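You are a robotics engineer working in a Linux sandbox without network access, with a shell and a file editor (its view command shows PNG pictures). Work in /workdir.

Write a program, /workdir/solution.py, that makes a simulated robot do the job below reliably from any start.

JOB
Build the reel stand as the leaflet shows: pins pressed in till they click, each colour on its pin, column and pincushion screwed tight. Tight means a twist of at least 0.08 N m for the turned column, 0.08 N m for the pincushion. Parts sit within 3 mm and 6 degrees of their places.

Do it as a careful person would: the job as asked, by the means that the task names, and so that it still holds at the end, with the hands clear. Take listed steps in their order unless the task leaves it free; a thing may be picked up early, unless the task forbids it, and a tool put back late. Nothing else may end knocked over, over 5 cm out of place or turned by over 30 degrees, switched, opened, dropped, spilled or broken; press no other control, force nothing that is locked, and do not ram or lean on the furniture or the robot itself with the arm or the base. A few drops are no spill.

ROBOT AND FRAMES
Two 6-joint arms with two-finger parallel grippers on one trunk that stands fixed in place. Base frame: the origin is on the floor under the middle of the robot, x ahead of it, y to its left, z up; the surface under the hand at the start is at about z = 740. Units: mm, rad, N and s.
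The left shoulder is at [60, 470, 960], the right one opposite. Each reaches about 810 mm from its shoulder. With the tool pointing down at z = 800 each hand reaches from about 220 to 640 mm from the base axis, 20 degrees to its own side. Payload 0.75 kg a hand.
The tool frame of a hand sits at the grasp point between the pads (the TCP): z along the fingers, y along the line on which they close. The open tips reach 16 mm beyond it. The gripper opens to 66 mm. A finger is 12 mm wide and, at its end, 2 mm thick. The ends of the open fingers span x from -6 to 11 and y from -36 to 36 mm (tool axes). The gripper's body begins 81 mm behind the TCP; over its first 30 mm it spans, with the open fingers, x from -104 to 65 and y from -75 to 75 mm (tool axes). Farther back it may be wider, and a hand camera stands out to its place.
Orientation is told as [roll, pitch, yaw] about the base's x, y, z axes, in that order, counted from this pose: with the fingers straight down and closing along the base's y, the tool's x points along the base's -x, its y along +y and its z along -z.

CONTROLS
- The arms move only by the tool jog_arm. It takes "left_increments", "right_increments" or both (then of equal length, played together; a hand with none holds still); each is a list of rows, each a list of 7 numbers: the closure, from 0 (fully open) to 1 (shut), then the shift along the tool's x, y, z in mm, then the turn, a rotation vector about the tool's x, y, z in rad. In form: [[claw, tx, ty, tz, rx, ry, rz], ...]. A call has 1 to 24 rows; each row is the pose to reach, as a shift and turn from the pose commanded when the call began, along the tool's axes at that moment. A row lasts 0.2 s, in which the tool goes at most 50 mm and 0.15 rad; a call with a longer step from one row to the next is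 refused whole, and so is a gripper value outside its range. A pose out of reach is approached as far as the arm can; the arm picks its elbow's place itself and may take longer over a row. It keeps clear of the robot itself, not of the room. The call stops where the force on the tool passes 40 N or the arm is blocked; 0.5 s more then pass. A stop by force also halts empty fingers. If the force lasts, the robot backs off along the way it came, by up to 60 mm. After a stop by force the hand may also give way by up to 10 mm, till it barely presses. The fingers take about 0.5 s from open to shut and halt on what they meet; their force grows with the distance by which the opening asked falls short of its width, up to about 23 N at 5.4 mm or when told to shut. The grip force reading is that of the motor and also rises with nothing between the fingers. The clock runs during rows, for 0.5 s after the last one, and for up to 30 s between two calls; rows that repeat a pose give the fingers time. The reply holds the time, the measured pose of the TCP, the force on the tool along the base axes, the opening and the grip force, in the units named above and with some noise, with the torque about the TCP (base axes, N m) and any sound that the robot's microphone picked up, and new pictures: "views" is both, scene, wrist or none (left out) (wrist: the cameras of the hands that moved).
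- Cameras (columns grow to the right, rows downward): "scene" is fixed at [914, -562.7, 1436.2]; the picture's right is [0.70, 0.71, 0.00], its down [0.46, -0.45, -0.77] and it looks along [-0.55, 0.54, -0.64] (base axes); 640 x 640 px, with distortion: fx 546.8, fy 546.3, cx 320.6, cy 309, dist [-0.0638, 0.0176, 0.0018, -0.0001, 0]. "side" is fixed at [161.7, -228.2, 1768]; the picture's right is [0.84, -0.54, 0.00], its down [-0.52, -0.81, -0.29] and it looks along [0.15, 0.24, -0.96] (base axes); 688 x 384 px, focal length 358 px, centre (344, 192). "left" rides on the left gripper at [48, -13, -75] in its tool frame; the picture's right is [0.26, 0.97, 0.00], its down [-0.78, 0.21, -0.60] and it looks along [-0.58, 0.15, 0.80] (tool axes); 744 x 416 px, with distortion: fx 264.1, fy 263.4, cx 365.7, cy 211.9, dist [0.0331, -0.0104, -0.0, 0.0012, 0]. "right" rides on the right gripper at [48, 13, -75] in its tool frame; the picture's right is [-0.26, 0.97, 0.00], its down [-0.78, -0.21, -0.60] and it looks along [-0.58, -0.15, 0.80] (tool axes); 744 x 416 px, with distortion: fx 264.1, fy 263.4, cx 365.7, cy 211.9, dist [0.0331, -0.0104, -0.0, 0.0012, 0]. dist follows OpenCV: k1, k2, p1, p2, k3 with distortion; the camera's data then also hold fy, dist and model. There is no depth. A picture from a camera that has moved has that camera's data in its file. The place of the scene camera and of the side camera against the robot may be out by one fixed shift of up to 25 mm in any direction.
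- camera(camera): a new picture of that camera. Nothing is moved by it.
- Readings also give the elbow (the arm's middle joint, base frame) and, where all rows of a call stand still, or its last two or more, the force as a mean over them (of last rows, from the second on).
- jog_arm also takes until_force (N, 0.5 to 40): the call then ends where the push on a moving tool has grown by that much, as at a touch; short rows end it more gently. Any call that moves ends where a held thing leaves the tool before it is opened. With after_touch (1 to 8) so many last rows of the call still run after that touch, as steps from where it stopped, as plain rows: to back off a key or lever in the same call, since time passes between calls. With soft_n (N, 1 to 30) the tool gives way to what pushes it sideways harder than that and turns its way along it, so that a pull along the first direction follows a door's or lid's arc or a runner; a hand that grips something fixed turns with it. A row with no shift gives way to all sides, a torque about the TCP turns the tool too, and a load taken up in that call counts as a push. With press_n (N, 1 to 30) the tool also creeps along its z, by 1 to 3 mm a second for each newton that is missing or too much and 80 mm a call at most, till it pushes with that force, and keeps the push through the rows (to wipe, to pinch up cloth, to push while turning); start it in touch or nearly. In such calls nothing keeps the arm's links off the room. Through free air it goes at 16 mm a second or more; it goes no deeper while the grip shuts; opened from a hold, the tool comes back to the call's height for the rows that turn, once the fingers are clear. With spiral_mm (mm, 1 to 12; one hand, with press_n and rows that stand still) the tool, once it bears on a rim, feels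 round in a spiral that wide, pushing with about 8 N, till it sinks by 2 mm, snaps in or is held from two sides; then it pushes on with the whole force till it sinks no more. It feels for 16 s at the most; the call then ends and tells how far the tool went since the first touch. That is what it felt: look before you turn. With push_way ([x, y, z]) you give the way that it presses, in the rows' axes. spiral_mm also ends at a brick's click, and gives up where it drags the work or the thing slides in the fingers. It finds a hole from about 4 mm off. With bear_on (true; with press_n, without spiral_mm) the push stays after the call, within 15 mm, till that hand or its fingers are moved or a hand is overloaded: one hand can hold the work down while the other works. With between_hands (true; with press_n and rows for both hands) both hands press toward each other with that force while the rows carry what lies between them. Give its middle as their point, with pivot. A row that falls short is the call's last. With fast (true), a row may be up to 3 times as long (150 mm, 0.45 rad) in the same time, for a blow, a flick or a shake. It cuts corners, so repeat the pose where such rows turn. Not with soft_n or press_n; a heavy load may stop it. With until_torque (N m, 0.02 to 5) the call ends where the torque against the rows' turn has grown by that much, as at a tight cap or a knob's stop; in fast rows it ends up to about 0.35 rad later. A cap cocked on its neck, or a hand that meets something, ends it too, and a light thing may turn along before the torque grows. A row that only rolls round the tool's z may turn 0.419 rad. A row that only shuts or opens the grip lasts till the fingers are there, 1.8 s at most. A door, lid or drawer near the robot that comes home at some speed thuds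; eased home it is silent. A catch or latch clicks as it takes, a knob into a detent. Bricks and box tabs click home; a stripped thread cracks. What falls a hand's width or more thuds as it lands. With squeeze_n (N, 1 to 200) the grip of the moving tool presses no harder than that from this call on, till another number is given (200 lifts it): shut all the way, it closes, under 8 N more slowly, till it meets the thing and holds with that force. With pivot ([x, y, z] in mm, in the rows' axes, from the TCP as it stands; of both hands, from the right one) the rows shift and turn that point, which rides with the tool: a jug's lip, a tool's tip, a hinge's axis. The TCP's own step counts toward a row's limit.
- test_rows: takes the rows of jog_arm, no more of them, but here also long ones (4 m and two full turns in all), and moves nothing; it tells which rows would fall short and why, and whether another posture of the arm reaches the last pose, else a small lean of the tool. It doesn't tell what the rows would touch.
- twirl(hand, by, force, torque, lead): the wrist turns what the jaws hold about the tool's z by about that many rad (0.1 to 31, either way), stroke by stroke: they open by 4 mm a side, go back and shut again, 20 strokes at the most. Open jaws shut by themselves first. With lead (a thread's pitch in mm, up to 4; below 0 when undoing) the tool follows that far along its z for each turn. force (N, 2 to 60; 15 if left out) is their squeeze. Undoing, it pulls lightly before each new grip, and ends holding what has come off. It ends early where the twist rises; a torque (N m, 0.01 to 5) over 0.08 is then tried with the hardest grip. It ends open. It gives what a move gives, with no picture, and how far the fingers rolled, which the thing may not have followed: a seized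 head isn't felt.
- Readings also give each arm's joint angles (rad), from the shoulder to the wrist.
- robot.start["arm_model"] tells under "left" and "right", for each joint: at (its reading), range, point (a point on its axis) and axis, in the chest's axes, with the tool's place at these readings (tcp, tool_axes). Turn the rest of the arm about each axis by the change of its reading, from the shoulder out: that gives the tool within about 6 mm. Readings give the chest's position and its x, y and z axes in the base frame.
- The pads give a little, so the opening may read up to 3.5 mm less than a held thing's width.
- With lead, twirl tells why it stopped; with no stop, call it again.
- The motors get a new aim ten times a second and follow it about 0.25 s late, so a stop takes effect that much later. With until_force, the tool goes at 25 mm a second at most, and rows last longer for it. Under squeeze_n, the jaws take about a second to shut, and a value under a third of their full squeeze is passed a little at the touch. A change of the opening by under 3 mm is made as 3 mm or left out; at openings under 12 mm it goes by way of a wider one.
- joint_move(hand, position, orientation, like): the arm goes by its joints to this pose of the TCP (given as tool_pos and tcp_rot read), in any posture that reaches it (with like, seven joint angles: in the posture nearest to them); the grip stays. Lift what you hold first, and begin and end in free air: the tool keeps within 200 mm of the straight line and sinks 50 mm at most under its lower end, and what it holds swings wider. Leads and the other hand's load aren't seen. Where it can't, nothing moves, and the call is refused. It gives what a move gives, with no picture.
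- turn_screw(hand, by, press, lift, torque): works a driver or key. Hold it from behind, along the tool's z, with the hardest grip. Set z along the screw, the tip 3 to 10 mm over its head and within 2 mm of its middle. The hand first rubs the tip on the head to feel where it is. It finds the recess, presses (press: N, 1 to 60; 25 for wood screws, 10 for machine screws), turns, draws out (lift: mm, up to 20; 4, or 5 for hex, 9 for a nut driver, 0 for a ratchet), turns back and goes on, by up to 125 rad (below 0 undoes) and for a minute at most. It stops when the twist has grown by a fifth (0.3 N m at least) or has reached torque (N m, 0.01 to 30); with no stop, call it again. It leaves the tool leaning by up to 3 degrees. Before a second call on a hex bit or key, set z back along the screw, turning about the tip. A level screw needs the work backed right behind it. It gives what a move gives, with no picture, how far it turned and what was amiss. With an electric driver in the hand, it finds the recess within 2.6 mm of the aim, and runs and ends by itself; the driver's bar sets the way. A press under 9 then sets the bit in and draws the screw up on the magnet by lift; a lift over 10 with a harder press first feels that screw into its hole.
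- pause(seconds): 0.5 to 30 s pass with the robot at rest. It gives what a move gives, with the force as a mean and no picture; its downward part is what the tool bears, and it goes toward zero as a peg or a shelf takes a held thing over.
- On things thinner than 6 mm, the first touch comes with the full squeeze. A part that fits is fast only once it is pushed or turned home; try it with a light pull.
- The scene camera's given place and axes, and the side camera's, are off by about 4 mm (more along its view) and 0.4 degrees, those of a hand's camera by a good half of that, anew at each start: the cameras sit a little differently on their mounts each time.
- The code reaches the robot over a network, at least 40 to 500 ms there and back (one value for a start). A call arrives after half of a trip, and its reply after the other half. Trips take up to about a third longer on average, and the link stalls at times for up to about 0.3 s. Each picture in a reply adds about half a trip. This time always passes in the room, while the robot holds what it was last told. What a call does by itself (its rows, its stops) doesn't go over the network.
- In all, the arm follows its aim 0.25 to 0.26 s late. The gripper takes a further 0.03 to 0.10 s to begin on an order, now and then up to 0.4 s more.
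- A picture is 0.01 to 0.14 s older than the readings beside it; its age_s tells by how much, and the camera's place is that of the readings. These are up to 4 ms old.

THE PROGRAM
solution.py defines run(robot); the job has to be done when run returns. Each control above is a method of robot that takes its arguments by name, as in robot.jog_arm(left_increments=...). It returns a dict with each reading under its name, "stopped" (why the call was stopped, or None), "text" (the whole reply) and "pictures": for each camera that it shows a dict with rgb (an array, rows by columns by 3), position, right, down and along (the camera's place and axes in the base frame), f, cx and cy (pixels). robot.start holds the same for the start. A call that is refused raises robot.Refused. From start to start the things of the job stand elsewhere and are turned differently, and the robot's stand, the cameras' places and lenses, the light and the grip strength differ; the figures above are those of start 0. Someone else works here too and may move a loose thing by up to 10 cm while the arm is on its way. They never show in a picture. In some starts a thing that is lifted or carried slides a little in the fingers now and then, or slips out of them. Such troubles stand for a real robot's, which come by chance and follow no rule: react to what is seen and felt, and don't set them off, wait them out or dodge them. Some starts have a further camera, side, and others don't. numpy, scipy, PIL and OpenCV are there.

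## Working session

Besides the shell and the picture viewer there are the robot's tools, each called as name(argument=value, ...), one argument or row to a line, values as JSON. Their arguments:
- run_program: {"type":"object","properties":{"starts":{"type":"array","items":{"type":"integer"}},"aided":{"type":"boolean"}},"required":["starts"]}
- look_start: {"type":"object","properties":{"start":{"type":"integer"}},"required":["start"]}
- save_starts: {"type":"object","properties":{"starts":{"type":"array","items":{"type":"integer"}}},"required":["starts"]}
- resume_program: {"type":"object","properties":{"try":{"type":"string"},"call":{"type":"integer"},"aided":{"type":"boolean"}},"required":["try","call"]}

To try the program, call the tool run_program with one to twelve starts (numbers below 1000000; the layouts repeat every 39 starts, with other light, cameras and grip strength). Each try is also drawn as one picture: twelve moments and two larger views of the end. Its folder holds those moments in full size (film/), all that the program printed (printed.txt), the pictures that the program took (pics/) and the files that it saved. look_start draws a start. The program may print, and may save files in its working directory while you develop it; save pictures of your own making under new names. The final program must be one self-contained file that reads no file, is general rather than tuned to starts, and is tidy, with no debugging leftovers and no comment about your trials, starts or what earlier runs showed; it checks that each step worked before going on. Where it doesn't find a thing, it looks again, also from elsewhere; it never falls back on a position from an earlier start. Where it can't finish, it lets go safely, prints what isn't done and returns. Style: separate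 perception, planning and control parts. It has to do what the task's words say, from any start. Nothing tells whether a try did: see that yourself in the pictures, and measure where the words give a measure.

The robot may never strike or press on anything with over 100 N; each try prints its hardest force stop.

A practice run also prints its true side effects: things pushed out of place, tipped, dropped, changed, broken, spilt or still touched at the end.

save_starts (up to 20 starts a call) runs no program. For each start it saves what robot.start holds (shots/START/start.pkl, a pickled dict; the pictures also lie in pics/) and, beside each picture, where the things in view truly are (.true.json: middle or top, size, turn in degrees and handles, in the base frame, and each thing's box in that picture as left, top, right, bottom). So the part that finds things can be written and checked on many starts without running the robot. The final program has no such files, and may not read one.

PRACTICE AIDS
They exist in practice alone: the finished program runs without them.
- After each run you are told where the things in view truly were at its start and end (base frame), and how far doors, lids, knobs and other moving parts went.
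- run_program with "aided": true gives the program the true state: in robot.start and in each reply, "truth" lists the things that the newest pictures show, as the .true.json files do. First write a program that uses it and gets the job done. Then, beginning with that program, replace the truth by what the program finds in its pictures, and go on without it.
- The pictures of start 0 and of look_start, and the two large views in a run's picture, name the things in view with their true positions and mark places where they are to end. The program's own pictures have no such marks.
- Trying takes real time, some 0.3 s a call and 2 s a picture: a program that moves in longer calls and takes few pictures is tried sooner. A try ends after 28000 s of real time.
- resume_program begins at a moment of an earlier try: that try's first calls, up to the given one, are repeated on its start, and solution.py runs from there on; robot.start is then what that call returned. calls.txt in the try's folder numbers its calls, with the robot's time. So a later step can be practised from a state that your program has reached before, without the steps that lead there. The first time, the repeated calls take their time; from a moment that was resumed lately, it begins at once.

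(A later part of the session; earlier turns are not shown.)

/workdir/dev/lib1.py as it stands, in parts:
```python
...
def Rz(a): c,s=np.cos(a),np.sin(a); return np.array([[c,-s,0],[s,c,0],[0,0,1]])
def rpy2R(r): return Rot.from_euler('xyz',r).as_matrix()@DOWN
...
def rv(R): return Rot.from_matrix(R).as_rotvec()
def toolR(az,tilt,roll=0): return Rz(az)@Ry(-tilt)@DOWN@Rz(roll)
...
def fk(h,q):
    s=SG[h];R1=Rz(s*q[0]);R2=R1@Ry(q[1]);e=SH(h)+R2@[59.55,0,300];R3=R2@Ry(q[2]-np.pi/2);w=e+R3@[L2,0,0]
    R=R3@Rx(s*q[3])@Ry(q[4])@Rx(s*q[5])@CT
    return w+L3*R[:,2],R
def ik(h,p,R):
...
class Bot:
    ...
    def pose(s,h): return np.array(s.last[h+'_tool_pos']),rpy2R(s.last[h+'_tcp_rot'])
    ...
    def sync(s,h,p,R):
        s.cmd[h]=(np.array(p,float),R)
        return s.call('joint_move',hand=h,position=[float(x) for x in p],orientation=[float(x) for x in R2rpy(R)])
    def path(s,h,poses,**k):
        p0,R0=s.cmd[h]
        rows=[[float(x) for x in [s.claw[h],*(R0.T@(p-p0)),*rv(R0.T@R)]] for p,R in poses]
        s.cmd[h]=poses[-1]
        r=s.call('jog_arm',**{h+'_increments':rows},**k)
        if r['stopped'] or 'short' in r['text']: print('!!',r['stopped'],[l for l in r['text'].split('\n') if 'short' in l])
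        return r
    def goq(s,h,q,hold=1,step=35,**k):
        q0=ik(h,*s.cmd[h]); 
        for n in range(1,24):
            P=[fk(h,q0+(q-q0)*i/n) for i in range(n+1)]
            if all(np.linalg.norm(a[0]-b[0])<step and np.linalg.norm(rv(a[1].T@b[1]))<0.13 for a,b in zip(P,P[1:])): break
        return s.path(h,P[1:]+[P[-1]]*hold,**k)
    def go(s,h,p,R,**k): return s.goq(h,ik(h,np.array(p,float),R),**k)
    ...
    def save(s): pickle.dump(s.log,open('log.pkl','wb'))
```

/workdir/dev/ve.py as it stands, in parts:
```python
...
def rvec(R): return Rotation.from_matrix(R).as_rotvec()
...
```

run_program(
  starts=[1,4],
  aided=true,
)

```text
start 1: the program ran to its end; ended at 82 s after 51 calls; force stops 0; side effects: none; picture: runs/008_start1/film.png
truly, at the start (base frame, mm): large reel middle [290.0, 238.0, 767.0], turned -46.0 degrees; large reel middle [298.0, 2.0, 767.0], turned -95.0 degrees; large reel middle [438.0, 276.0, 767.0], turned -176.0 degrees; large reel middle [496.0, 197.0, 767.0], turned -5.0 degrees; small reel middle [407.0, -364.0, 760.0], turned -78.0 degrees; small reel middle [312.0, -403.0, 760.0], turned -43.0 degrees; small reel middle [330.0, -148.0, 760.0], turned -101.0 degrees; upper tier middle [399.0, -468.0, 765.0], turned -175.0 degrees; silver thimble middle [314.0, 70.0, 757.0], turned -124.0 degrees; reel pin middle [543.0, 225.0, 774.0], turned -90.0 degrees; reel pin middle [543.0, 170.0, 774.0], turned -90.0 degrees; reel pin middle [543.0, 115.0, 774.0], turned -90.0 degrees; reel pin middle [543.0, 60.0, 774.0], turned -90.0 degrees; turned column middle [548.0, -230.0, 807.0], turned -90.0 degrees; pincushion middle [384.0, 9.0, 766.0], turned 178.0 degrees; stand parts board middle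 [448.0, -90.0, 749.0], turned -90.0 degrees
truly, at the end (base frame, mm): large reel middle [290.0, 238.0, 767.0], turned -46.0 degrees; large reel middle [298.0, 2.0, 767.0], turned -95.0 degrees; large reel middle [438.0, 276.0, 767.0], turned -176.0 degrees; large reel middle [496.0, 197.0, 767.0], turned -5.0 degrees; small reel middle [407.0, -364.0, 760.0], turned -78.0 degrees; small reel middle [312.0, -403.0, 760.0], turned -43.0 degrees; small reel middle [330.0, -148.0, 760.0], turned -101.0 degrees; upper tier middle [399.0, -468.0, 765.0], turned -175.0 degrees; silver thimble middle [314.0, 70.0, 757.0], turned -124.0 degrees; reel pin middle [543.0, 225.0, 774.0], turned -90.0 degrees; reel pin middle [543.0, 170.0, 774.0], turned -90.0 degrees; reel pin middle [543.0, 115.0, 774.0], turned -90.0 degrees; reel pin middle [543.0, 60.0, 774.0], turned -90.0 degrees; turned column middle [548.0, -230.0, 807.0], turned -90.0 degrees; pincushion middle [384.0, 9.0, 766.0], turned 178.0 degrees; stand foot middle [493.0, -90.0, 760.0], turned -90.0 degrees
 18] [16.4 43.8 32.5 18.8 15.8 16.5] [-0.8  0.1  1. ]
ramp 18.9 [21 42 32 21 21 21] [17.  50.1 34.2 18.2 20.8 19.5] [0.9 0.5 1.2]
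ramp 19.9 [24 48 36 24 24 24] [20.4 53.2 42.6 19.9 19.2 21.1] [ 1.5 -0.1  1.3]
ramp 21.0 [21 42 32 21 21 21] [20.  53.9 41.3 20.5 28.9 20.6] [-2.2 -2.6 -0.1]
ramp 22.1 [18 36 27 18 18 18] [20.  53.6 42.6 17.7 18.9 20.7] [-1.4 -0.7 -1. ]
ramp 23.1 [15 30 22 15 15 15] [19.5 55.1 32.3 15.1 22.9 21.5] [-0.2 -0.5 -1.2]
ramp 24.2 [12 24 18 12 12 12] [18.6 54.3 32.2 11.5 19.  22.3] [-1.1 -0.6 -1.5]
ramp 25.3 [ 9 18 13  9  9  9] [14.7 52.4 26.8  8.9 16.4 19.6] [ 0.5  0.7 -2.8]
ramp 26.4 [ 6 12  9  6  6  6] [11.3 47.7 14.8  7.  17.3 10.1] [-0.1 -0.5 -2.4]
ramp 27.4 [3 6 4 3 3 3] [10.2 43.7  8.1  3.5 17.2  8.7] [-0.7 -0.3 -2. ]
ramp 28.5 [0 0 0 0 0 0] [ 8.  32.2  8.2 -2.1  2.7  9.1] [ 2.5  2.7 -1.6]
ramp 29.6 [-3 -6 -4 -3 -3 -3] [ 4.3 29.1  3.5 -2.2  8.5  3.5] [-0.1  0.4 -2.3]
ramp 30.7 [ -6 -12  -9  -6  -6  -6] [ 2.4 20.4 -0.6 -7.5 -1.5  4.3] [ 2.1  2.9 -1.7]
ramp 31.8 [ -9 -18 -13  -9  -9  -9] [-3.1 14.6 -1.8 -7.8 -3.5 -1. ] [ 0.5  2.  -1.5]
ramp 32.8 [-12 -24 -18 -12 -12 -12] [-5.8 11.7 -6.4 -9.8 -6.  -2.7] [-0.2  0.6 -1.7]
ramp 33.9 [-15 -30 -22 -15 -15 -15] [-11.7   3.2  -8.8 -11.5  -9.2 -15.4] [ 0.6  1.1 -1.5]
ramp 35.0 [-18 -36 -27 -18 -18 -18] [-15.4  -6.8 -13.3 -10.9 -16.8 -19.2] [ 1.3  1.9 -1. ]
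ramp 36.0 [-21 -42 -32 -21 -21 -21] [-15.1  -7.4 -20.8 -22.1 -10.6 -19.2] [ 0.2 -0.2 -2.8]
ramp 37.1 [-24 -48 -36 -24 -24 -24] [-20.1 -19.3 -24.4 -22.  -23.3 -23.8] [2.1 2.6 0.1]
ramp 38.2 [-12 -24 -18 -12 -12 -12] [-15.9 -18.9 -12.8 -12.7 -11.1 -12.1] [-0.1 -1.7  0.8]
ramp 39.3 [0 0 0 0 0 0] [-6.2  9.1  0.3 -0.5  3.6 -5.8] [-0.6  0.4  0.8]
back 42.2 [0 0 0 0 0 0] [-2.2  9.   9.4  0.3 -0.4  1.7] [-0.4 -0.5  0.9]
back 45.2 [0 0 0 0 0 0] [ 3.  35.   9.3 -0.7  5.7  2.6] [ 0.9  1.  -1.7]
back 48.1 [0 0 0 0 0 0] [-4.3 10.   3.4  1.8 -3.4 -7. ] [ 0.3 -0.1  1.4]
back 51.1 [0 0 0 0 0 0] [ 6.3 33.1 20.5 -1.1  3.4  7.1] [-0.3  0.2 -2. ]
back 54.0 [0 0 0 0 0 0] [ -0.6   3.6  15.4  -4.7 -10.8  -1. ] [0.6 0.3 1.3]
back 57.0 [0 0 0 0 0 0] [ 9.6 26.9 28.8 -2.4 -2.6 14. ] [-0.1  0.  -1.7]
dither 60.5 [0 0 0 0 0 0] [ 1.5 15.1 18.7  0.7  2.2  3.3] [-2.5 -2.1 -0.9]
dither 63.9 [0 0 0 0 0 0] [-0.8 19.9  4.2 -1.7  2.  -2.8] [1.1 0.8 0.4]
dither 67.4 [0 0 0 0 0 0] [-0.1 21.8  5.9  1.3  4.3 -0.6] [-0.3  0.1 -0.2]
dither 70.9 [0 0 0 0 0 0] [-0.4 16.3 14.7 -0.6  1.1 -1.8] [-1.7 -1.2 -0.1]
pause 81.5 [0 0 0 0 0 0] [-0.4 16.  12.6 -0.7  0.4 -1.8] [-1.1 -1.  -0.4]

start 4: the program ran to its end; ended at 82 s after 51 calls; force stops 0; side effects: none; picture: runs/008_start4/film.png
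truly, at the start (base frame, mm): large reel middle [404.0, 144.0, 767.0], turned -42.0 degrees; large reel middle [323.0, 125.0, 764.0], turned 46.0 degrees; large reel middle [349.0, -140.0, 767.0], turned 164.0 degrees; large reel middle [380.0, 205.0, 767.0], turned -59.0 degrees; small reel middle [483.0, -307.0, 760.0], turned 1.0 degrees; small reel middle [348.0, -317.0, 760.0], turned 159.0 degrees; small reel middle [458.0, -250.0, 760.0], turned 167.0 degrees; upper tier middle [371.0, -432.0, 765.0], turned 88.0 degrees; silver thimble middle [513.0, -241.0, 757.0], turned 142.0 degrees; reel pin middle [593.0, 225.0, 774.0], turned -90.0 degrees; reel pin middle [593.0, 170.0, 774.0], turned -90.0 degrees; reel pin middle [593.0, 115.0, 774.0], turned -90.0 degrees; reel pin middle [593.0, 60.0, 774.0], turned -90.0 degrees; turned column middle [598.0, -230.0, 807.0], turned -90.0 degrees; pincushion middle [409.0, -54.0, 766.0], turned -146.0 degrees; stand parts board middle [498.0, -90.0, 749.0], turned -90.0 degrees
truly, at the end (base frame, mm): large reel middle [404.0, 144.0, 767.0], turned -42.0 degrees; large reel middle [323.0, 125.0, 764.0], turned 46.0 degrees; large reel middle [349.0, -140.0, 767.0], turned 164.0 degrees; large reel middle [380.0, 205.0, 767.0], turned -59.0 degrees; small reel middle [483.0, -307.0, 760.0], turned 1.0 degrees; small reel middle [348.0, -317.0, 760.0], turned 159.0 degrees; small reel middle [458.0, -250.0, 760.0], turned 167.0 degrees; upper tier middle [371.0, -432.0, 765.0], turned 88.0 degrees; silver thimble middle [513.0, -241.0, 757.0], turned 142.0 degrees; reel pin middle [593.0, 225.0, 774.0], turned -90.0 degrees; reel pin middle [593.0, 170.0, 774.0], turned -90.0 degrees; reel pin middle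 [593.0, 115.0, 774.0], turned -90.0 degrees; reel pin middle [593.0, 60.0, 774.0], turned -90.0 degrees; turned column middle [598.0, -230.0, 807.0], turned -90.0 degrees; pincushion middle [409.0, -54.0, 766.0], turned -146.0 degrees; stand parts board middle [498.0, -90.0, 749.0], turned -90.0 degrees
 18] [17.8 44.  30.  18.9 19.2 15.8] [-0.9 -0.9  0.8]
ramp 18.9 [21 42 32 21 21 21] [18.  52.7 30.7 19.7 21.7 15.7] [ 0.4 -0.5  1.3]
ramp 20.0 [24 48 36 24 24 24] [22.8 58.5 38.8 21.4 24.7 21.9] [-0.9 -0.4  1. ]
ramp 21.0 [21 42 32 21 21 21] [23.2 59.5 37.2 20.9 19.2 22.4] [1.8 1.  0.2]
ramp 22.1 [18 36 27 18 18 18] [21.1 59.2 36.4 20.1 19.5 18.7] [ 0.4  0.2 -0.8]
ramp 23.2 [15 30 22 15 15 15] [20.8 59.5 33.3 12.1 17.8 19.3] [-0.4 -0.2 -1.6]
ramp 24.2 [12 24 18 12 12 12] [17.1 58.  26.3 11.6 16.2 17.8] [ 2.9  2.6 -1.6]
ramp 25.3 [ 9 18 13  9  9  9] [14.2 52.2 26.8  9.1  8.7 14. ] [ 0.5  1.5 -1.1]
ramp 26.4 [ 6 12  9  6  6  6] [12.9 49.6 21.7  5.6  9.5 13.4] [-0.2  0.9 -1.4]
ramp 27.5 [3 6 4 3 3 3] [ 7.9 39.  21.3  2.9  3.6 10.7] [ 0.2  1.3 -1.4]
ramp 28.6 [0 0 0 0 0 0] [ 4.8 38.   8.2 -1.6  8.9  9.8] [ 0.6  1.7 -2.1]
ramp 29.6 [-3 -6 -4 -3 -3 -3] [-0.7 25.3  7.9 -2.5 -6.1 -4.1] [ 3.7  3.1 -1. ]
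ramp 30.7 [ -6 -12  -9  -6  -6  -6] [-2.5 25.1  0.3 -3.2  1.6 -5.6] [-1.1 -0.2 -2.1]
ramp 31.8 [ -9 -18 -13  -9  -9  -9] [ -3.7  16.3  -1.2 -10.9  -3.9  -5.9] [ 1.3  1.9 -2.6]
ramp 32.9 [-12 -24 -18 -12 -12 -12] [-11.2  13.1  -8.   -7.2  -7.  -15.1] [ 1.5  2.6 -1.8]
ramp 33.9 [-15 -30 -22 -15 -15 -15] [-10.4   5.2  -9.5 -14.2 -10.5 -12.7] [ 0.8  0.8 -1.3]
ramp 35.0 [-18 -36 -27 -18 -18 -18] [-13.5  -3.6 -12.8 -19.  -17.4 -15.1] [ 2.1  2.2 -1.6]
ramp 36.0 [-21 -42 -32 -21 -21 -21] [-16.9  -5.8 -19.8 -20.9 -13.2 -15.6] [ 0.3  0.3 -1.7]
ramp 37.1 [-24 -48 -36 -24 -24 -24] [-19.7  -9.6 -27.5 -25.5 -13.7 -17.9] [ 0.6  1.1 -2.1]
ramp 38.2 [-12 -24 -18 -12 -12 -12] [-15.7 -10.2 -23.6 -14.1  -3.1 -18.1] [ 0.7  0.4 -0.3]
ramp 39.3 [0 0 0 0 0 0] [-1.   7.1  6.2 -4.4 -2.1  3.3] [0.9 0.5 1.5]
back 42.2 [0 0 0 0 0 0] [-2.6  3.3  8.8 -0.8  0.9 -4. ] [ 0.1 -0.3  1.2]
back 45.3 [0 0 0 0 0 0] [ 6.1 39.7  6.5 -3.2  6.9 12.8] [ 0.5  0.3 -2.2]
back 48.3 [0 0 0 0 0 0] [-4.5  9.2  0.9 -2.9 -0.  -9.8] [0.  0.  1.3]
back 51.2 [0 0 0 0 0 0] [ 4.  35.   9.2  1.5 10.8  3.5] [ 0.1  0.8 -1.8]
back 54.3 [0 0 0 0 0 0] [-4.4  5.9  4.3  1.2 -4.2 -4.9] [ 0.2 -0.5  1.1]
back 57.2 [0 0 0 0 0 0] [ 6.2 37.5 10.5  2.6  6.9 10.1] [ 0.5  0.7 -1.8]
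dither 60.7 [0 0 0 0 0 0] [ 4.6 15.5  7.7 -0.4  0.8  6.8] [1.7 1.8 0.8]
dither 64.1 [0 0 0 0 0 0] [-0.7 19.9  8.2 -0.8  6.  -0.2] [-1.1 -0.7 -0.7]
dither 67.6 [0 0 0 0 0 0] [-0.1 25.8  7.4 -1.2 11.9  4.7] [-1.  -1.4 -1.5]
dither 71.1 [0 0 0 0 0 0] [-0.6 18.3  7.5 -1.7 -1.7  2.4] [2.6 2.2 0.8]
pause 81.8 [0 0 0 0 0 0] [-0.3 16.6 10.6 -1.7 -1.1  2.7] [1.8 1.6 0.1]
```

```bash
cd /workdir; head -12 runs/008_start1/printed.txt; head -12 runs/008_start4/printed.txt; python - <<'E'
import pickle
L=pickle.load(open('runs/008_start1/log.pkl','rb'));print(L[5]['r']['text']);print(L[2]['r']['text'])
import sys;sys.path.insert(0,'dev');import lib1,numpy as np
print(lib1.ik('right',*L[5]['cmd']['right']))
print(pickle.load(open('shots/1/start.pkl','rb'))['arm_model'])
E
```

```text
jm 3.0 [0 0 0 0 0 0] [ 1.4 32.6  4.   3.2  3.3  1.9] [ 4.5  3.8 -0.8]
pause 4.7 [0 0 0 0 0 0] [ 1.4 30.7  6.9  3.5 -0.7 -0.1] [ 2.9  3.  -0.9]
pause 6.3 [0 0 0 0 0 0] [ 1.3 30.2  7.   3.5 -0.3 -0.2] [ 2.9  2.9 -0.9]
pause 8.0 [0 0 0 0 0 0] [ 0.9 30.3  6.2  3.6  0.4 -0.7] [ 2.4  2.5 -0.8]
zero 9.2 [0 0 0 0 0 0] [ 0.7 29.8  6.8  3.6 -0.7 -0.8] [ 2.6  2.3 -0.8]
zero 10.2 [0 0 0 0 0 0] [ 0.8 28.9  7.5  1.4  3.6  0.3] [ 1.1  1.  -1.1]
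zero 11.3 [0 0 0 0 0 0] [ 0.8 28.7  7.2  1.4  4.1  0.3] [ 0.9  0.7 -1.3]
ramp 12.4 [3 6 4 3 3 3] [ 1.2 28.2  7.9 -0.9  4.9  1.8] [ 1.8  2.  -0.3]
ramp 13.5 [ 6 12  9  6  6  6] [ 1.2 28.8 11.2  7.   6.8 -0. ] [2.2 1.9 0.9]
ramp 14.6 [ 9 18 13  9  9  9] [ 5.6 28.4 17.   5.4  7.4  5.1] [1.2 0.8 2. ]
ramp 15.6 [12 24 18 12 12 12] [ 6.4 32.7 20.  12.1 12.8  6.6] [0.6 0.  1.6]
ramp 16.7 [15 30 22 15 15 15] [11.5 36.5 27.  12.2 14.  10.8] [-0.2 -0.1  2.2]
jm 3.1 [0 0 0 0 0 0] [ 3.   7.2  3.3 -3.2  4.6  8.5] [0.  1.  0.4]
pause 4.8 [0 0 0 0 0 0] [ 2.6  8.1  6.3 -2.4 -1.3  3.9] [-0.2 -0.3  1.2]
pause 6.4 [0 0 0 0 0 0] [ 2.4  9.5  4.9 -2.2  0.6  3.6] [-0.4 -0.2  1.4]
pause 8.1 [0 0 0 0 0 0] [ 2.   9.7  5.7 -2.2 -0.4  3.1] [-0.6 -0.3  1. ]
zero 9.1 [0 0 0 0 0 0] [ 1.8  9.7  6.4 -2.1 -1.1  3. ] [-0.6 -0.4  0.9]
zero 10.2 [0 0 0 0 0 0] [ 1.7  9.7  7.1 -2.1 -1.7  2.8] [-0.5 -0.5  1.2]
zero 11.3 [0 0 0 0 0 0] [ 1.8 10.8  5.3 -2.   0.9  2.9] [-0.4 -0.   0.8]
ramp 12.4 [3 6 4 3 3 3] [ 1.8 11.7 12.2  5.5 -0.   3.1] [0.8 0.  0.4]
ramp 13.5 [ 6 12  9  6  6  6] [ 3.1 19.5 14.3  3.8  5.1  4.3] [-0.3 -0.4  2.8]
ramp 14.5 [ 9 18 13  9  9  9] [ 7.9 26.3 20.5  6.   9.9  9. ] [-1.  -0.9  0.3]
ramp 15.7 [12 24 18 12 12 12] [ 8.5 31.  23.  11.6 10.5  9.9] [-0.6 -1.2  1. ]
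ramp 16.8 [15 30 22 15 15 15] [13.8 37.4 22.6 11.9 17.5 13.2] [ 1.4 -1.   1.7]
time: 9.2
left_tool_pos: [298.8, 399.8, 995.3]
left_tcp_rot: [0.002, 0.017, -0.298]
left_contact_force: [1.2, -0.1, 0.0]
left_mean force: [1.96, -1.26, 0.3]
left_ft_torque: [0.03, 0.05, 0.06]
left_opening: 66.1
left_grasp_force: 0.1
left_joint angles: [0.288, -0.326, 0.0, 2.126, -0.002, 1.36, -0.012]
left_elbow: [21.9, 481.0, 1263.1]
right_tool_pos: [446.4, -121.9, 882.3]
right_tcp_rot: [0.002, -0.164, 0.7]
right_contact_force: [2.3, 1.2, -2.4]
right_mean force: [2.58, 2.26, -0.82]
right_ft_torque: [0.0, -0.01, -0.04]
right_opening: 66.1
right_grasp_force: 0.1
right_joint angles: [0.735, 0.546, 0.0, 1.386, -0.005, 1.047, 0.037]
right_elbow: [212.8, -330.9, 1184.9]
right joints allow a turn about the tool's z of: [2.967, -2.967]
chest position: [-0.1, -0.1, 959.9]
chest axes: [[1.0, 0.0, 0.0], [0.0, 1.0, 0.0], [0.0, 0.0, 1.0]]
time: 4.7
left_tool_pos: [299.2, 399.6, 995.5]
left_tcp_rot: [0.002, 0.017, -0.298]
left_contact_force: [2.2, -0.8, 0.2]
left_mean force: [2.42, -1.27, 0.62]
left_ft_torque: [0.01, 0.03, 0.05]
left_opening: 66.1
left_grasp_force: 0.1
left_joint angles: [0.288, -0.326, 0.0, 2.124, -0.002, 1.36, -0.01]
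left_elbow: [21.9, 481.0, 1263.1]
right_tool_pos: [446.1, -121.7, 881.8]
right_tcp_rot: [0.002, -0.163, 0.7]
right_contact_force: [2.9, 3.2, -1.7]
right_mean force: [2.86, 2.97, -0.87]
right_ft_torque: [-0.06, 0.02, -0.05]
right_opening: 66.1
right_grasp_force: 0.1
right_joint angles: [0.735, 0.548, 0.0, 1.384, -0.005, 1.047, 0.037]
right_elbow: [214.0, -331.1, 1184.9]
chest position: [-0.1, -0.1, 959.9]
chest axes: [[1.0, 0.0, 0.0], [0.0, 1.0, 0.0], [0.0, 0.0, 1.0]]
[ 0.73396791  0.51691013  1.37840708 -0.00779453  1.04640093  0.03719402]
{'left': {'at': [0.66864, -0.03805, 0.0, 1.60797, 0.00035, 1.58982, 0.66427], 'range': [[-3.05433, 3.05433], [-1.81514, 1.22173], [0.0, 0.0], [0.03491, 3.10669], [-3.05433, 3.05433], [-1.8326, 2.19911], [-3.05433, 3.05433]], 'point': [[60.0, 470.0, -48.0], [60.0, 470.0, 0.0], [60.0, 470.0, 0.0], [97.7, 440.2, 302.0], [254.7, 316.2, 302.2], [333.1, 254.2, 302.3], [331.6, 255.4, 197.6]], 'axis': [[0.0, 0.0, -1.0], [0.6199, 0.7847, 0.0], [0.0, 0.0, 0.0], [0.6199, 0.7847, 0.0], [-0.7847, 0.6199, -0.0008], [0.6199, 0.7847, -0.0004], [0.0146, -0.011, 0.9998]], 'slides': [False, False, False, False, False, False, False], 'tcp': [330.3, 256.4, 102.6], 'tool_axes': [[-0.9999, 0.0034, 0.0138], [0.0035, 0.9999, 0.011], [-0.0138, 0.011, -0.9998]]}, 'right': {'at': [0.96534, 0.56863, 0.0, 0.89745, 0.00367, 1.69821, 0.95557], 'range': [[-3.05433, 3.05433], [-1.81514, 1.22173], [0.0, 0.0], [0.03491, 3.10669], [-3.05433, 3.05433], [-1.8326, 2.19911], [-3.05433, 3.05433]], 'point': [[60.0, -470.0, -48.1], [60.0, -470.0, 0.0], [60.0, -470.0, 0.0], [180.5, -295.9, 220.7], [293.7, -132.4, 241.6], [350.3, -50.6, 252.1], [348.7, -52.3, 147.3]], 'axis': [[0.0, 0.0, 1.0], [-0.8222, 0.5692, 0.0], [0.0, 0.0, 0.0], [-0.8222, 0.5692, 0.0], [0.5661, 0.8177, 0.1044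], [-0.8224, 0.5689, 0.0036], [-0.0159, -0.0167, -0.9997]], 'slides': [False, False, False, False, False, False, False], 'tcp': [347.2, -53.9, 52.4], 'tool_axes': [[-0.9998, -0.0093, 0.0152], [-0.0096, 0.9998, -0.0165], [-0.0151, -0.0167, -0.9997]]}}
```

```bash
cd /workdir; python - <<'E'
import pickle
import sys;sys.path.insert(0,'dev');import lib1,numpy as np
np.set_printoptions(precision=1,suppress=True,linewidth=170)
out=[]
for s in (1,4):
  L=pickle.load(open(f'runs/008_start{s}/log.pkl','rb'));o=[]
  for l in L[1:]:
    r=l['r'];p,R=l['cmd']['right'];Z=lib1.Rz(-.734)
    o.append(np.r_[Z@(r['right_tool_pos']-p),Z@lib1.rv(lib1.rpy2R(r['right_tcp_rot'])@R.T)*1e3])
  out.append(o)
for a,b,l in zip(*out,L[1:]): print(l['name'][:3],a,b,np.array(l['r']['left_tool_pos'])-[300,400,1000])
E
```

```text
joi [ -4.1   1.3 -18.4   3.4  39.9  -1.6] [-2.3  1.  -5.  -1.4 15.1 -4.4] [-0.7 -1.2 -4.3]
pau [ -4.    1.4 -18.2   3.2  36.9   0.4] [-2.1  1.  -6.2 -1.5 13.1 -0.4] [-0.9 -0.8 -4.2]
pau [ -4.1   1.3 -18.    3.2  36.9   0.4] [-2.2  0.9 -6.6 -1.5 15.1 -0.4] [-1.  -0.7 -4.4]
pau [ -4.    1.1 -17.8   3.2  36.9   0.4] [-2.2  0.7 -6.9 -1.5 15.1 -0.4] [-1.2 -0.6 -4.4]
jog [ -3.9   1.  -17.7   3.2  35.9   0.4] [-2.3  0.6 -7.1 -1.5 15.1 -0.4] [-1.2 -0.5 -4.5]
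jog [ -4.9   0.7 -17.6   1.4  40.    0. ] [-2.4  0.5 -7.3 -1.5 15.1 -0.4] [-1.3 -0.5 -4.5]
jog [ -4.9   0.7 -17.4   1.4  40.    0. ] [-2.4  0.6 -7.4 -1.4 17.1 -0.4] [-1.4 -0.4 -4.6]
jog [ -3.   -1.6 -12.7  -3.9  27.6   0.6] [-2.1 -0.2 -5.3  2.4 10.3 -2.1] [-1.4 -0.3 -4.6]
jog [-2.1 -2.3 -9.4 -0.1 19.8  0.8] [-1.9 -1.9 -5.5 -2.4 11.9 -0.5] [-1.5 -0.5 -4.7]
jog [-1.5 -2.4 -6.4 -4.1 12.3  1.7] [-3.  -1.1 -6.5 -2.9 16.3 -0.1] [-1.5 -0.4 -4.8]
jog [-1.5 -2.9 -5.1 -0.7 11.5 -0.3] [-1.8 -1.9 -5.1 -0.8 10.5 -1.3] [-1.6 -0.4 -4.8]
jog [-1.7 -2.3 -4.7 -3.3 10.   1.8] [-1.1 -1.2 -3.9 -3.3 10.   1.8] [-1.6 -0.4 -4.8]
jog [-2.  -0.7 -5.6  0.4 11.1 -0.4] [-1.9  0.  -5.   0.4 12.1  1.6] [-1.6 -0.3 -4.8]
jog [-1.5 -2.5 -4.9 -2.9 10.6 -1.4] [-0.9 -1.8 -5.2 -1.9 10.5  2.7] [-1.7 -0.3 -4.8]
jog [-1.6 -2.6 -4.5 -4.2  6.9  0.9] [-2.  -1.1 -6.1 -2.9 13.9  2. ] [-1.7 -0.2 -4.8]
jog [-5.8 -0.7 -9.  -1.1 29.5 -0.3] [ -3.2   1.  -10.5  -0.4  21.5   0.8] [-1.7 -0.2 -4.8]
jog [ -6.8   0.8 -13.6  -0.6  34.2  -0.6] [ -5.5   1.8 -14.6   1.3  34.1   1.6] [-1.7 -0.2 -4.8]
jog [ -7.    2.2 -15.9   0.1  42.9  -2. ] [ -6.7   2.3 -18.3  -3.   43.    2.7] [-1.8 -0.1 -4.8]
jog [ -8.6   3.1 -19.9  -0.   51.5  -3.4] [ -6.5   2.5 -20.   -0.3  46.5  -0.4] [-1.8 -0.1 -4.8]
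jog [ -8.5   2.8 -21.9   0.7  55.2  -4.8] [ -7.    2.6 -21.6   0.3  47.2   0.2] [-1.8 -0.1 -4.8]
jog [ -6.9   2.8 -20.5   1.1  52.8   0.9] [ -7.7   3.4 -23.4   0.2  53.8  -0.3] [-1.8  0.  -4.8]
jog [ -6.7   3.8 -21.1   1.   55.4   1.4] [ -7.7   2.5 -22.4   0.9  50.4  -2.7] [-1.8  0.  -4.8]
jog [ -5.2   3.8 -19.5  -0.5  43.   -0.4] [ -6.9   2.2 -22.7   0.   55.   -4.3] [-1.8  0.  -4.8]
jog [ -6.9   3.9 -21.3   1.8  54.5   0.5] [ -5.1   1.3 -20.2   0.4  40.6   3.3] [-1.9  0.  -4.8]
jog [ -5.3   4.2 -19.9   0.7  45.1  -1.3] [ -6.5   2.3 -22.8   2.9  54.1   2.1] [-1.9  0.1 -4.8]
jog [ -6.2   3.4 -21.2   3.1  49.6  -2.4] [ -6.5   2.5 -22.3  -0.9  51.7   2.8] [-1.9  0.1 -4.8]
jog [ -6.3   3.7 -23.    4.6  53.1  -3.7] [ -5.7   1.3 -23.2   4.4  52.1   2.3] [-1.9  0.1 -4.8]
jog [ -6.5   2.4 -22.5   3.9  52.6   2.5] [ -6.2   2.7 -23.3   2.   52.6   2.1] [-1.9  0.1 -4.8]
jog [ -5.2   2.7 -20.3   7.2  44.    1.8] [ -5.4   2.3 -22.1   0.5  47.1   2. ] [-1.9  0.1 -4.8]
jog [ -6.1   3.1 -22.7   0.4  55.6   4.1] [ -6.    2.3 -23.8   2.5  55.5  -1.3] [-1.9  0.2 -4.8]
jog [ -4.1   2.5 -19.5   2.9  41.    3.1] [ -5.5   2.2 -24.1   1.4  57.   -1.5] [-1.9  0.2 -4.7]
jog [-1.9 -2.2 -4.5 -0.5 11.2 -3.6] [-0.8 -2.3 -5.9 -3.3 17.3  2.7] [-1.9  0.2 -4.7]
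jog [-1.4 -3.3 -5.  -1.5 13.1 -0.4] [-1.8 -1.3 -5.6 -3.5 11.1 -2.8] [-1.9  0.2 -4.7]
jog [ -4.9   2.6 -24.4   7.9  56.   -2.9] [ -5.3   2.2 -26.1   5.   58.    0.1] [-1.9  0.2 -4.7]
jog [-3.3 -1.1 -7.7  0.6 18.  -4. ] [-3.  -1.5 -4.6 -1.5 13.1  1.6] [-2.   0.3 -4.7]
jog [-0.2 -2.9 -3.6 -5.9  6.7 -0.9] [-2.3 -2.1 -6.7 -0.7 10.4  0.2] [-2.   0.3 -4.7]
jog [ -6.4   1.4 -21.4  -0.3  50.    0.7] [ -6.2   2.6 -23.   -1.   53.1  -5.5] [-2.   0.3 -4.6]
jog [ -5.6   3.2 -25.1   3.1  56.1  -0.6] [ -5.2   2.1 -25.2   7.1  54.   -8.2] [-2.   0.3 -4.6]
jog [-1.  -2.  -6.2  0.3 10.   2. ] [-0.8 -2.9 -5.1 -4.6 10.1  6. ] [-2.   0.4 -4.6]
jog [-1.3 -1.1 -4.1 -3.9  5.6 -1.9] [-1.6 -2.9 -3.7 -3.9  5.6 -0.9] [-2.   0.4 -4.6]
jog [ -9.2   3.1 -23.8  -0.   57.   -0.3] [ -7.3   2.3 -21.5   1.9  55.    0. ] [-2.   0.4 -4.6]
jog [ -6.    5.  -24.7   4.9  53.    2.1] [ -4.1   2.  -24.8   5.1  54.   -5.9] [-2.   0.4 -4.6]
jog [-2.6 -1.1 -6.4 -4.6  8.2  2. ] [-0.8 -2.1 -4.3  0.2  6.   0. ] [-2.   0.4 -4.5]
jog [-3.2 -2.  -4.2 -3.8  7.6  2.1] [-2.1 -2.7 -3.2 -1.8  8.5 -0.8] [-2.   0.4 -4.5]
jog [-10.1   4.5 -23.   -0.1  53.   -3.3] [ -7.2   3.7 -23.1   4.   54.9  -4.7] [-2.   0.4 -4.5]
jog [ -7.    0.9 -13.9   1.3  36.   -2. ] [ -3.4   2.3 -10.6   0.8  24.   -2. ] [-2.   0.5 -4.5]
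jog [ -2.9  -0.7 -11.8  -2.1  26.1   2.4] [ -4.9  -0.5 -13.2  -0.8  34.   -0.4] [-2.   0.5 -4.4]
jog [ -4.    0.1 -13.4   1.1  32.   -0. ] [ -6.3  -0.3 -16.2  -0.3  45.   -4.4] [-2.   0.5 -4.4]
jog [ -5.6  -0.3 -13.2  -0.9  32.    1.6] [ -3.1  -0.6 -11.9  -1.1  24.1  -2.4] [-2.   0.5 -4.4]
pau [ -4.9  -0.3 -12.4  -1.   29.    1.6] [ -4.   -0.4 -12.   -1.1  26.1  -2.4] [-2.   0.6 -4.3]
```

```bash
cd /workdir; cat dev/lib1.py > solution.py; cat >> solution.py <<'E'
def run(robot):
    b=Bot(robot);h='right'
    T=robot.start['truth']
    def show(tag):
        q=ik(h,*b.pose(h));qc=ik(h,*b.cmd[h]);r=b.last
        print(tag,np.round((q-qc)*1e3).astype(int),np.round(b.pose(h)[0],1),np.round(r.get(h+'_mean force',r[h+'_contact_force']),1),r[h+'_ft_torque'],flush=True)
        return np.linalg.norm(r[h+'_contact_force'])
    np.set_printoptions(suppress=True,linewidth=200)
    col=np.array([t for t in T if t['name']=='turned column'][0]['centre']);C=col-[55,-140,0]
    cand=[C+[x,y,0] for x in range(-170,-40,10) for y in range(-300,-100,10)]
    p=max(cand,key=lambda p:min(np.hypot(*(p-t['centre'])[:2]) for t in T if 'board' not in t['name']));p[2]=746+16
    az=np.arctan2(p[1]+470,p[0]-60)
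    try:
        b.sync('left',[300,400,1000],toolR(-0.3,0));b.claw[h]=1.
        for tilt in (0,.5):
            R=toolR(az,tilt)
            b.sync(h,p+[0,0,120],R)
            b.go(h,p+[0,0,40],R);show('above')
            for d in range(20,-90,-10):
                b.go(h,p+[0,0,d],R)
                if show('d%d'%d)>18 or b.last['stopped']: break
            if not b.last['stopped']:
              q=ik(h,*b.cmd[h])
              for j in (0,3,4,5):
                for sg in (1,-1):
                    b.goq(h,q+np.eye(6)[j]*sg*.03);show('j%d'%j)
            b.go(h,p+[0,0,60],R);show('up')
    finally: b.save()
E
```

```text
(no output)
```

run_program(
  starts=[1,4],
  aided=true,
)

```text
start 1: the program ran to its end; ended at 37 s after 31 calls; force stops 0; side effects: none; picture: runs/009_start1/film.png
truly, at the start (base frame, mm): large reel middle [290.0, 238.0, 767.0], turned -46.0 degrees; large reel middle [298.0, 2.0, 767.0], turned -95.0 degrees; large reel middle [438.0, 276.0, 767.0], turned -176.0 degrees; large reel middle [496.0, 197.0, 767.0], turned -5.0 degrees; small reel middle [407.0, -364.0, 760.0], turned -78.0 degrees; small reel middle [312.0, -403.0, 760.0], turned -43.0 degrees; small reel middle [330.0, -148.0, 760.0], turned -101.0 degrees; upper tier middle [399.0, -468.0, 765.0], turned -175.0 degrees; silver thimble middle [314.0, 70.0, 757.0], turned -124.0 degrees; reel pin middle [543.0, 225.0, 774.0], turned -90.0 degrees; reel pin middle [543.0, 170.0, 774.0], turned -90.0 degrees; reel pin middle [543.0, 115.0, 774.0], turned -90.0 degrees; reel pin middle [543.0, 60.0, 774.0], turned -90.0 degrees; turned column middle [548.0, -230.0, 807.0], turned -90.0 degrees; pincushion middle [384.0, 9.0, 766.0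], turned 178.0 degrees; stand parts board middle [448.0, -90.0, 749.0], turned -90.0 degrees
truly, at the end (base frame, mm): large reel middle [290.0, 238.0, 767.0], turned -46.0 degrees; large reel middle [298.0, 2.0, 767.0], turned -95.0 degrees; large reel middle [438.0, 276.0, 767.0], turned -176.0 degrees; large reel middle [496.0, 197.0, 767.0], turned -5.0 degrees; small reel middle [407.0, -364.0, 760.0], turned -78.0 degrees; small reel middle [312.0, -403.0, 760.0], turned -43.0 degrees; small reel middle [330.0, -148.0, 760.0], turned -101.0 degrees; upper tier middle [399.0, -468.0, 765.0], turned -175.0 degrees; silver thimble middle [314.0, 70.0, 757.0], turned -124.0 degrees; reel pin middle [543.0, 225.0, 774.0], turned -90.0 degrees; reel pin middle [543.0, 170.0, 774.0], turned -90.0 degrees; reel pin middle [543.0, 115.0, 774.0], turned -90.0 degrees; reel pin middle [543.0, 60.0, 774.0], turned -90.0 degrees; turned column middle [548.0, -230.0, 807.0], turned -90.0 degrees; pincushion middle [384.0, 9.0, 766.0], turned 178.0 degrees; stand parts board middle [448.0, -90.0, 749.0], turned -90.0 degrees
 3 -1  1] [ 421.3 -239.2  798. ] [0.5 1.  0.5] [-0.04, 0.03, -0.03]
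d20 [3 8 1 3 1 1] [ 420.4 -239.8  778.5] [0.2 0.8 1.5] [0.0, 0.06, -0.02]
d10 [3 5 3 3 2 1] [ 420.  -240.   769.2] [0.7 0.5 1.2] [-0.04, 0.02, -0.01]
d0 [ 2 -3  3  3 12 -1] [ 419.7 -240.6  762.8] [-2.5 -1.   9.7] [-0.06, 0.03, -0.07]
d-10 [  2 -27   4   3  27   1] [ 420.8 -240.   762.6] [-8.  -5.7 25.4] [-0.17, 0.32, -0.02]
j0 [-24 -25   0  -7  29   0] [ 421.5 -239.   762.6] [-6.9 -8.3 26.2] [-0.19, 0.23, -0.04]
j0 [ 29 -24   0  13  27   0] [ 422.1 -239.   762.5] [-10.8  -1.7  28.7] [-0.14, 0.45, 0.02]
j3 [ -4 -25   1 -10  24   1] [ 422.3 -239.   762.6] [-5.5 -5.1 26.6] [-0.32, 0.36, 0.12]
j3 [ 11 -24   1   7  18   5] [ 423.  -238.3  762.3] [-7.4 -2.9 24.7] [-0.21, 0.43, 0.04]
j4 [  5 -20  -8  -7   3   1] [ 423.2 -238.3  762.5] [-1.3 -1.3 21. ] [-0.11, 0.07, 0.06]
j4 [  4 -24  -1  -3  26   2] [ 427.6 -235.4  762.8] [-7.  -4.3 27. ] [-0.29, 0.43, 0.06]
j5 [  4 -20 -10  -2   7   1] [ 428.  -235.4  762.8] [-0.7 -0.6 18.3] [-0.04, 0.13, 0.07]
j5 [  5 -20 -11  -4   8  16] [ 427.9 -235.1  762.8] [-2.1 -0.7 18.9] [-0.1, 0.12, -0.09]
up [ 2 29 14 -3 -3 -8] [ 415.2 -244.6  806.5] [ 0.5  0.5 -1.6] [-0.01, -0.04, 0.09]
above [ 1 -2  7 -4  3  1] [ 420.1 -241.4  800.6] [0.7 0.7 1.5] [-0.05, 0.06, 0.01]
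d20 [  2   2   5  10   5 -15] [ 419.8 -241.1  779.4] [ 0.9 -0.1  1.6] [-0.02, 0.04, 0.05]
d10 [  5   3   7 -29   3  27] [ 418.7 -240.4  768.9] [-0.7 -0.8  1.9] [-0.05, 0.06, 0.01]
d0 [   8  -12    9 -290    2  292] [ 419.7 -238.3  764.7] [-6.  -2.5 12.2] [-0.09, 0.09, -0.04]
d-10 [   2  -32    7 6283    8    4] [ 426.3 -236.8  764.7] [-9.4 -4.5 26.6] [-0.12, 0.18, -0.02]
j0 [-23 -31   1  38  -1 -33] [ 426.3 -234.5  765. ] [-5.4 -7.9 23.8] [-0.09, 0.11, -0.01]
j0 [  35  -28   -1   10    3 6277] [ 427.6 -234.7  764.7] [-9.3 -1.2 23.2] [0.01, 0.21, -0.06]
j3 [   7  -28   -3   65    0 6216] [ 427.6 -234.2  764.8] [-7.4 -5.  22.8] [-0.03, 0.03, 0.04]
j3 [    7   -27    -3 -6211     2  6219] [ 427.6 -233.8  764.8] [-6.6 -2.7 22.1] [0.0, 0.13, -0.05]
j4 [   3  -21    0   83    6 6205] [ 431.7 -234.1  764.9] [-4.6 -2.1 19.7] [-0.09, 0.17, 0.0]
j4 [    7   -24   -13 -3086    18  3085] [ 429.9 -232.4  765.2] [ 3.3  2.3 15.4] [0.11, -0.19, 0.03]
j5 [   5  -23  -13   88   -2 6198] [ 430.7 -233.2  765. ] [-3.6 -0.7 18.5] [-0.04, 0.12, 0.01]
j5 [  6 -22  -7  84  14 -75] [ 430.5 -233.1  764.8] [-2.4 -2.7 20.9] [0.03, 0.14, -0.08]
up [  3  24  12 -78   4  73] [ 416.4 -246.2  808.2] [ 1.2 -1.  -2.1] [-0.01, -0.08, 0.06]

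start 4: the program crashed; ended at 34 s after 30 calls; force stops 1, the hardest at 45 N; side effects: rs board is still touched; picture: runs/009_start4/film.png
truly, at the start (base frame, mm): large reel middle [404.0, 144.0, 767.0], turned -42.0 degrees; large reel middle [323.0, 125.0, 764.0], turned 46.0 degrees; large reel middle [349.0, -140.0, 767.0], turned 164.0 degrees; large reel middle [380.0, 205.0, 767.0], turned -59.0 degrees; small reel middle [483.0, -307.0, 760.0], turned 1.0 degrees; small reel middle [348.0, -317.0, 760.0], turned 159.0 degrees; small reel middle [458.0, -250.0, 760.0], turned 167.0 degrees; upper tier middle [371.0, -432.0, 765.0], turned 88.0 degrees; silver thimble middle [513.0, -241.0, 757.0], turned 142.0 degrees; reel pin middle [593.0, 225.0, 774.0], turned -90.0 degrees; reel pin middle [593.0, 170.0, 774.0], turned -90.0 degrees; reel pin middle [593.0, 115.0, 774.0], turned -90.0 degrees; reel pin middle [593.0, 60.0, 774.0], turned -90.0 degrees; turned column middle [598.0, -230.0, 807.0], turned -90.0 degrees; pincushion middle [409.0, -54.0, 766.0], turned -146.0 degrees; stand parts board middle [498.0, -90.0, 749.0], turned -90.0 degrees
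truly, at the end (base frame, mm): large reel middle [404.0, 144.0, 767.0], turned -42.0 degrees; large reel middle [323.0, 125.0, 764.0], turned 46.0 degrees; large reel middle [349.0, -140.0, 767.0], turned 164.0 degrees; large reel middle [380.0, 205.0, 767.0], turned -59.0 degrees; small reel middle [483.0, -307.0, 760.0], turned 1.0 degrees; small reel middle [348.0, -317.0, 760.0], turned 159.0 degrees; small reel middle [458.0, -250.0, 760.0], turned 167.0 degrees; upper tier middle [371.0, -432.0, 765.0], turned 88.0 degrees; silver thimble middle [513.0, -241.0, 757.0], turned 142.0 degrees; reel pin middle [593.0, 225.0, 774.0], turned -90.0 degrees; reel pin middle [593.0, 170.0, 774.0], turned -90.0 degrees; reel pin middle [593.0, 115.0, 774.0], turned -90.0 degrees; reel pin middle [593.0, 60.0, 774.0], turned -90.0 degrees; turned column middle [598.0, -230.0, 807.0], turned -90.0 degrees; pincushion middle [409.0, -54.0, 766.0], turned -146.0 degrees; stand parts board middle [498.0, -90.0, 749.0], turned -90.0 degrees
] [0.03, -0.03, -0.01]
j5 [  0 -27   3  -6  57  -6] [ 446.2 -392.3  762.3] [-2.3 -1.2  0.2] [0.0, -0.04, 0.09]
j5 [ -1 -26   1  -6  60  11] [ 446.2 -392.4  762.4] [-1.9 -0.6  0.1] [0.01, -0.03, -0.09]
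up [ 0  3 -9 -7 62 -3] [ 444.1 -393.   823.2] [ 0.2 -0.1 -2.6] [0.01, -0.08, 0.01]
above [  0   5   3 -40   1  36] [ 450.9 -390.8  799.1] [ 0.3 -0.2  2.8] [0.0, 0.12, 0.05]
d20 [  3   5   3 -18   2  18] [ 450.3 -389.2  779.1] [0.7 0.9 1.7] [-0.02, 0.09, -0.03]
d10 [  2   4   3 -11  -3  12] [ 450.3 -389.8  769.3] [0.7 0.6 2.2] [-0.01, 0.05, -0.03]
d0 [    1    -8     5 -6242    -4  6246] [ 451.6 -390.3  763.7] [-8.7 -1.2 17.3] [-0.05, 0.24, -0.05]
j0 [  -29    -7     5    -9    -1 -6280] [ 451.9 -389.8  763.6] [-4.8 -5.  14.8] [-0.11, 0.12, 0.01]
j0 [   29    -6     5 -6235     5  6237] [ 453.  -391.2  763.8] [1.  1.  5.5] [-0.13, 0.24, -0.13]
j3 [  -1   -6    3   89    1 6200] [ 453.4 -391.7  763.9] [-4.2 -2.3 10.5] [0.02, -0.03, -0.04]
j3 [   -2    -6     1 -6226    -2  6221] [ 453.5 -391.1  763.9] [-3.9 -1.4  9.6] [-0.01, -0.02, 0.05]
j4 [  -3    0    3   -3   -5 6283] [ 456.2 -390.7  763.7] [-3.  -1.   8.2] [-0.03, 0.12, 0.02]
j4 [   -2    -3    -9 -6273    18  6278] [ 455.3 -390.3  763.9] [4.4 1.  8.7] [0.07, -0.17, -0.02]
j5 [   -3    -3    -3 -6240     0  6240] [ 455.3 -391.1  763.8] [-0.7  0.2  8.3] [0.01, 0.13, 0.0]
j5 [ -3  -2  -4 -11   0  18] [ 455.3 -390.6  763.8] [-1.   0.2  8.5] [0.03, 0.02, -0.06]
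Traceback (most recent call last):
  File "solution.py", line 86, in run
    b.go(h,p+[0,0,60],R);show('up')
    ~~~~^^^^^^^^^^^^^^^^
  File "solution.py", line 57, in go
    def go(s,h,p,R,**k): return s.goq(h,ik(h,np.array(p,float),R),**k)
                                ~~~~~^^^^^^^^^^^^^^^^^^^^^^^^^^^^^^^^^
  File "solution.py", line 56, in goq
    return s.path(h,P[1:]+[P[-1]]*hold,**k)
           ~~~~~~^^^^^^^^^^^^^^^^^^^^^^^^^^
  File "solution.py", line 48, in path
    r=s.call('jog_arm',**{h+'_increments':rows},**k)
  File "solution.py", line 37, in call
    r=getattr(s.r,name)(**k)
Refused: row 1 steps farther than a row can; nothing moved
```

```bash
cd /workdir; head -12 runs/009_start4/printed.txt; python - <<'E'
import pickle
import sys;sys.path.insert(0,'dev');import lib1,numpy as np
from ve import rvec
np.set_printoptions(precision=2,suppress=True,linewidth=170)
def jac(h,q):
    p,R=lib1.fk(h,q);J=[]
    for e in np.eye(6):
        p2,R2=lib1.fk(h,q+1e-6*e);J.append(np.r_[(p2-p)/1e3,rvec(R2@R.T)]/1e-6)
    return np.array(J).T
h='right'
for s,n in ((1,16),(4,8)):
  L=pickle.load(open(f'runs/009_start{s}/log.pkl','rb'))
  for l in L[2:n]:
    r=l['r'];q=lib1.ik(h,np.array(r[h+'_tool_pos']),lib1.rpy2R(r[h+'_tcp_rot']));qc=lib1.ik(h,*l['cmd'][h])
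    print(((q-qc)*1e3).round(),jac(h,q).T@np.r_[r[h+'_contact_force'],r[h+'_ft_torque']])
    if r['stopped']: print(r['text'])
E
```

```text
above [ 1  6 -4 -3  9 12] [ 451.6 -390.1  800.3] [0.9 0.2 1.8] [-0.01, 0.06, -0.03]
d20 [ 1  5 -4 -3  9 10] [ 451.9 -390.1  780.7] [-0.2  0.2  1.2] [0.0, 0.03, -0.03]
d10 [ 1  7 -2 -3  7 10] [ 451.1 -390.3  769.5] [ 0.  -0.6  1.5] [0.03, 0.03, -0.07]
d0 [ 2  0  1 -3  9 11] [ 450.7 -390.2  761.9] [-1.5  1.2 10.6] [0.0, 0.11, -0.1]
d-10 [  1 -25   1  -1  32   8] [ 451.  -390.3  761.7] [-9.9 -3.1 27.3] [-0.06, 0.31, -0.05]
j0 [-26 -24   1 -11  33   9] [ 451.1 -390.2  761.6] [-8.2 -5.7 32.5] [-0.14, 0.39, -0.11]
j0 [ 27 -25   3   8  29   2] [ 451.1 -390.6  761.4] [-10.9   1.3  30.1] [-0.05, 0.41, 0.11]
j3 [ -4 -25   3 -18  29   2] [ 451.2 -390.5  761.4] [-9.9 -4.9 32. ] [-0.15, 0.41, 0.14]
j3 [  8 -25   4   9  26   4] [ 451.3 -390.1  761.4] [-8.9 -0.3 27.7] [-0.03, 0.47, -0.08]
j4 [  3 -22  -3  -8   7   2] [ 451.4 -390.1  761.6] [-5.8 -2.2 24.3] [-0.08, 0.07, 0.12]
!! stopped in row 2 (right hand): the force on the tool passed its limit at 45 N (the readings are from after the stop); the commanded pose is now the measured one []
j4 [  0 -26   2  -5  61   2] [ 451.4 -391.1  762.1] [-2.  -0.8  0.6] [0.03, -0.03, -0.01]
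[ 3. 10. -1.  3. -1.  1.] [ 0.22 -0.32 -0.44  0.09 -0.14  0.03]
[3. 8. 1. 3. 1. 1.] [ 0.22 -0.7  -0.52  0.12 -0.07  0.02]
[3. 5. 3. 3. 2. 1.] [ 0.01 -0.64 -0.57 -0.   -0.13  0.01]
[ 2. -3.  3.  3. 12. -1.] [ 0.14 -3.56 -0.88  0.1   0.61  0.07]
[  2. -27.   4.   3.  27.   1.] [-0.24 -8.57 -0.94 -0.03  2.35  0.02]
[-24. -25.   0.  -7.  29.  -0.] [-1.45 -8.91 -0.99 -0.47  2.38  0.04]
[ 29. -24.  -0.  13.  27.  -0.] [ 1.9  -9.89 -1.48  0.71  2.48 -0.02]
[ -4. -25.   1. -10.  24.   1.] [-0.46 -9.5  -2.12 -0.3   1.94 -0.11]
[ 11. -24.   1.   7.  18.   5.] [ 0.7  -8.62 -1.57  0.2   2.   -0.05]
[  5. -20.  -8.  -7.   3.   1.] [-0.11 -8.57 -3.59 -0.15  0.49 -0.06]
[  4. -24.  -1.  -3.  26.   2.] [ 0.12 -9.64 -1.99 -0.04  2.   -0.06]
[  4. -20. -10.  -2.   7.   1.] [ 0.01 -7.68 -3.48 -0.05  0.23 -0.07]
[  5. -20. -11.  -4.   8.  16.] [ 0.15 -7.67 -3.08  0.12  0.5   0.09]
[ 2. 29. 14. -3. -3. -8.] [ 0.15  0.54  0.06 -0.05 -0.18 -0.09]
[ 1.  6. -4. -3.  9. 12.] [-0.02 -0.81 -0.7   0.02 -0.12  0.03]
[ 1.  5. -4. -3.  9. 10.] [ 0.06 -0.42 -0.15  0.06  0.06  0.03]
[ 1.  7. -2. -3.  7. 10.] [-0.3  -0.55 -0.22 -0.    0.05  0.07]
[ 2. -0.  1. -3.  9. 11.] [ 0.49 -3.88 -1.43  0.28  0.37  0.1 ]
[  1. -25.   1.  -1.  32.   8.] [-0.47 -8.53 -0.61 -0.1   2.43  0.05]
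[-26. -24.   1. -11.  33.   9.] [ -1.68 -10.74  -2.01  -0.49   2.31   0.11]
```

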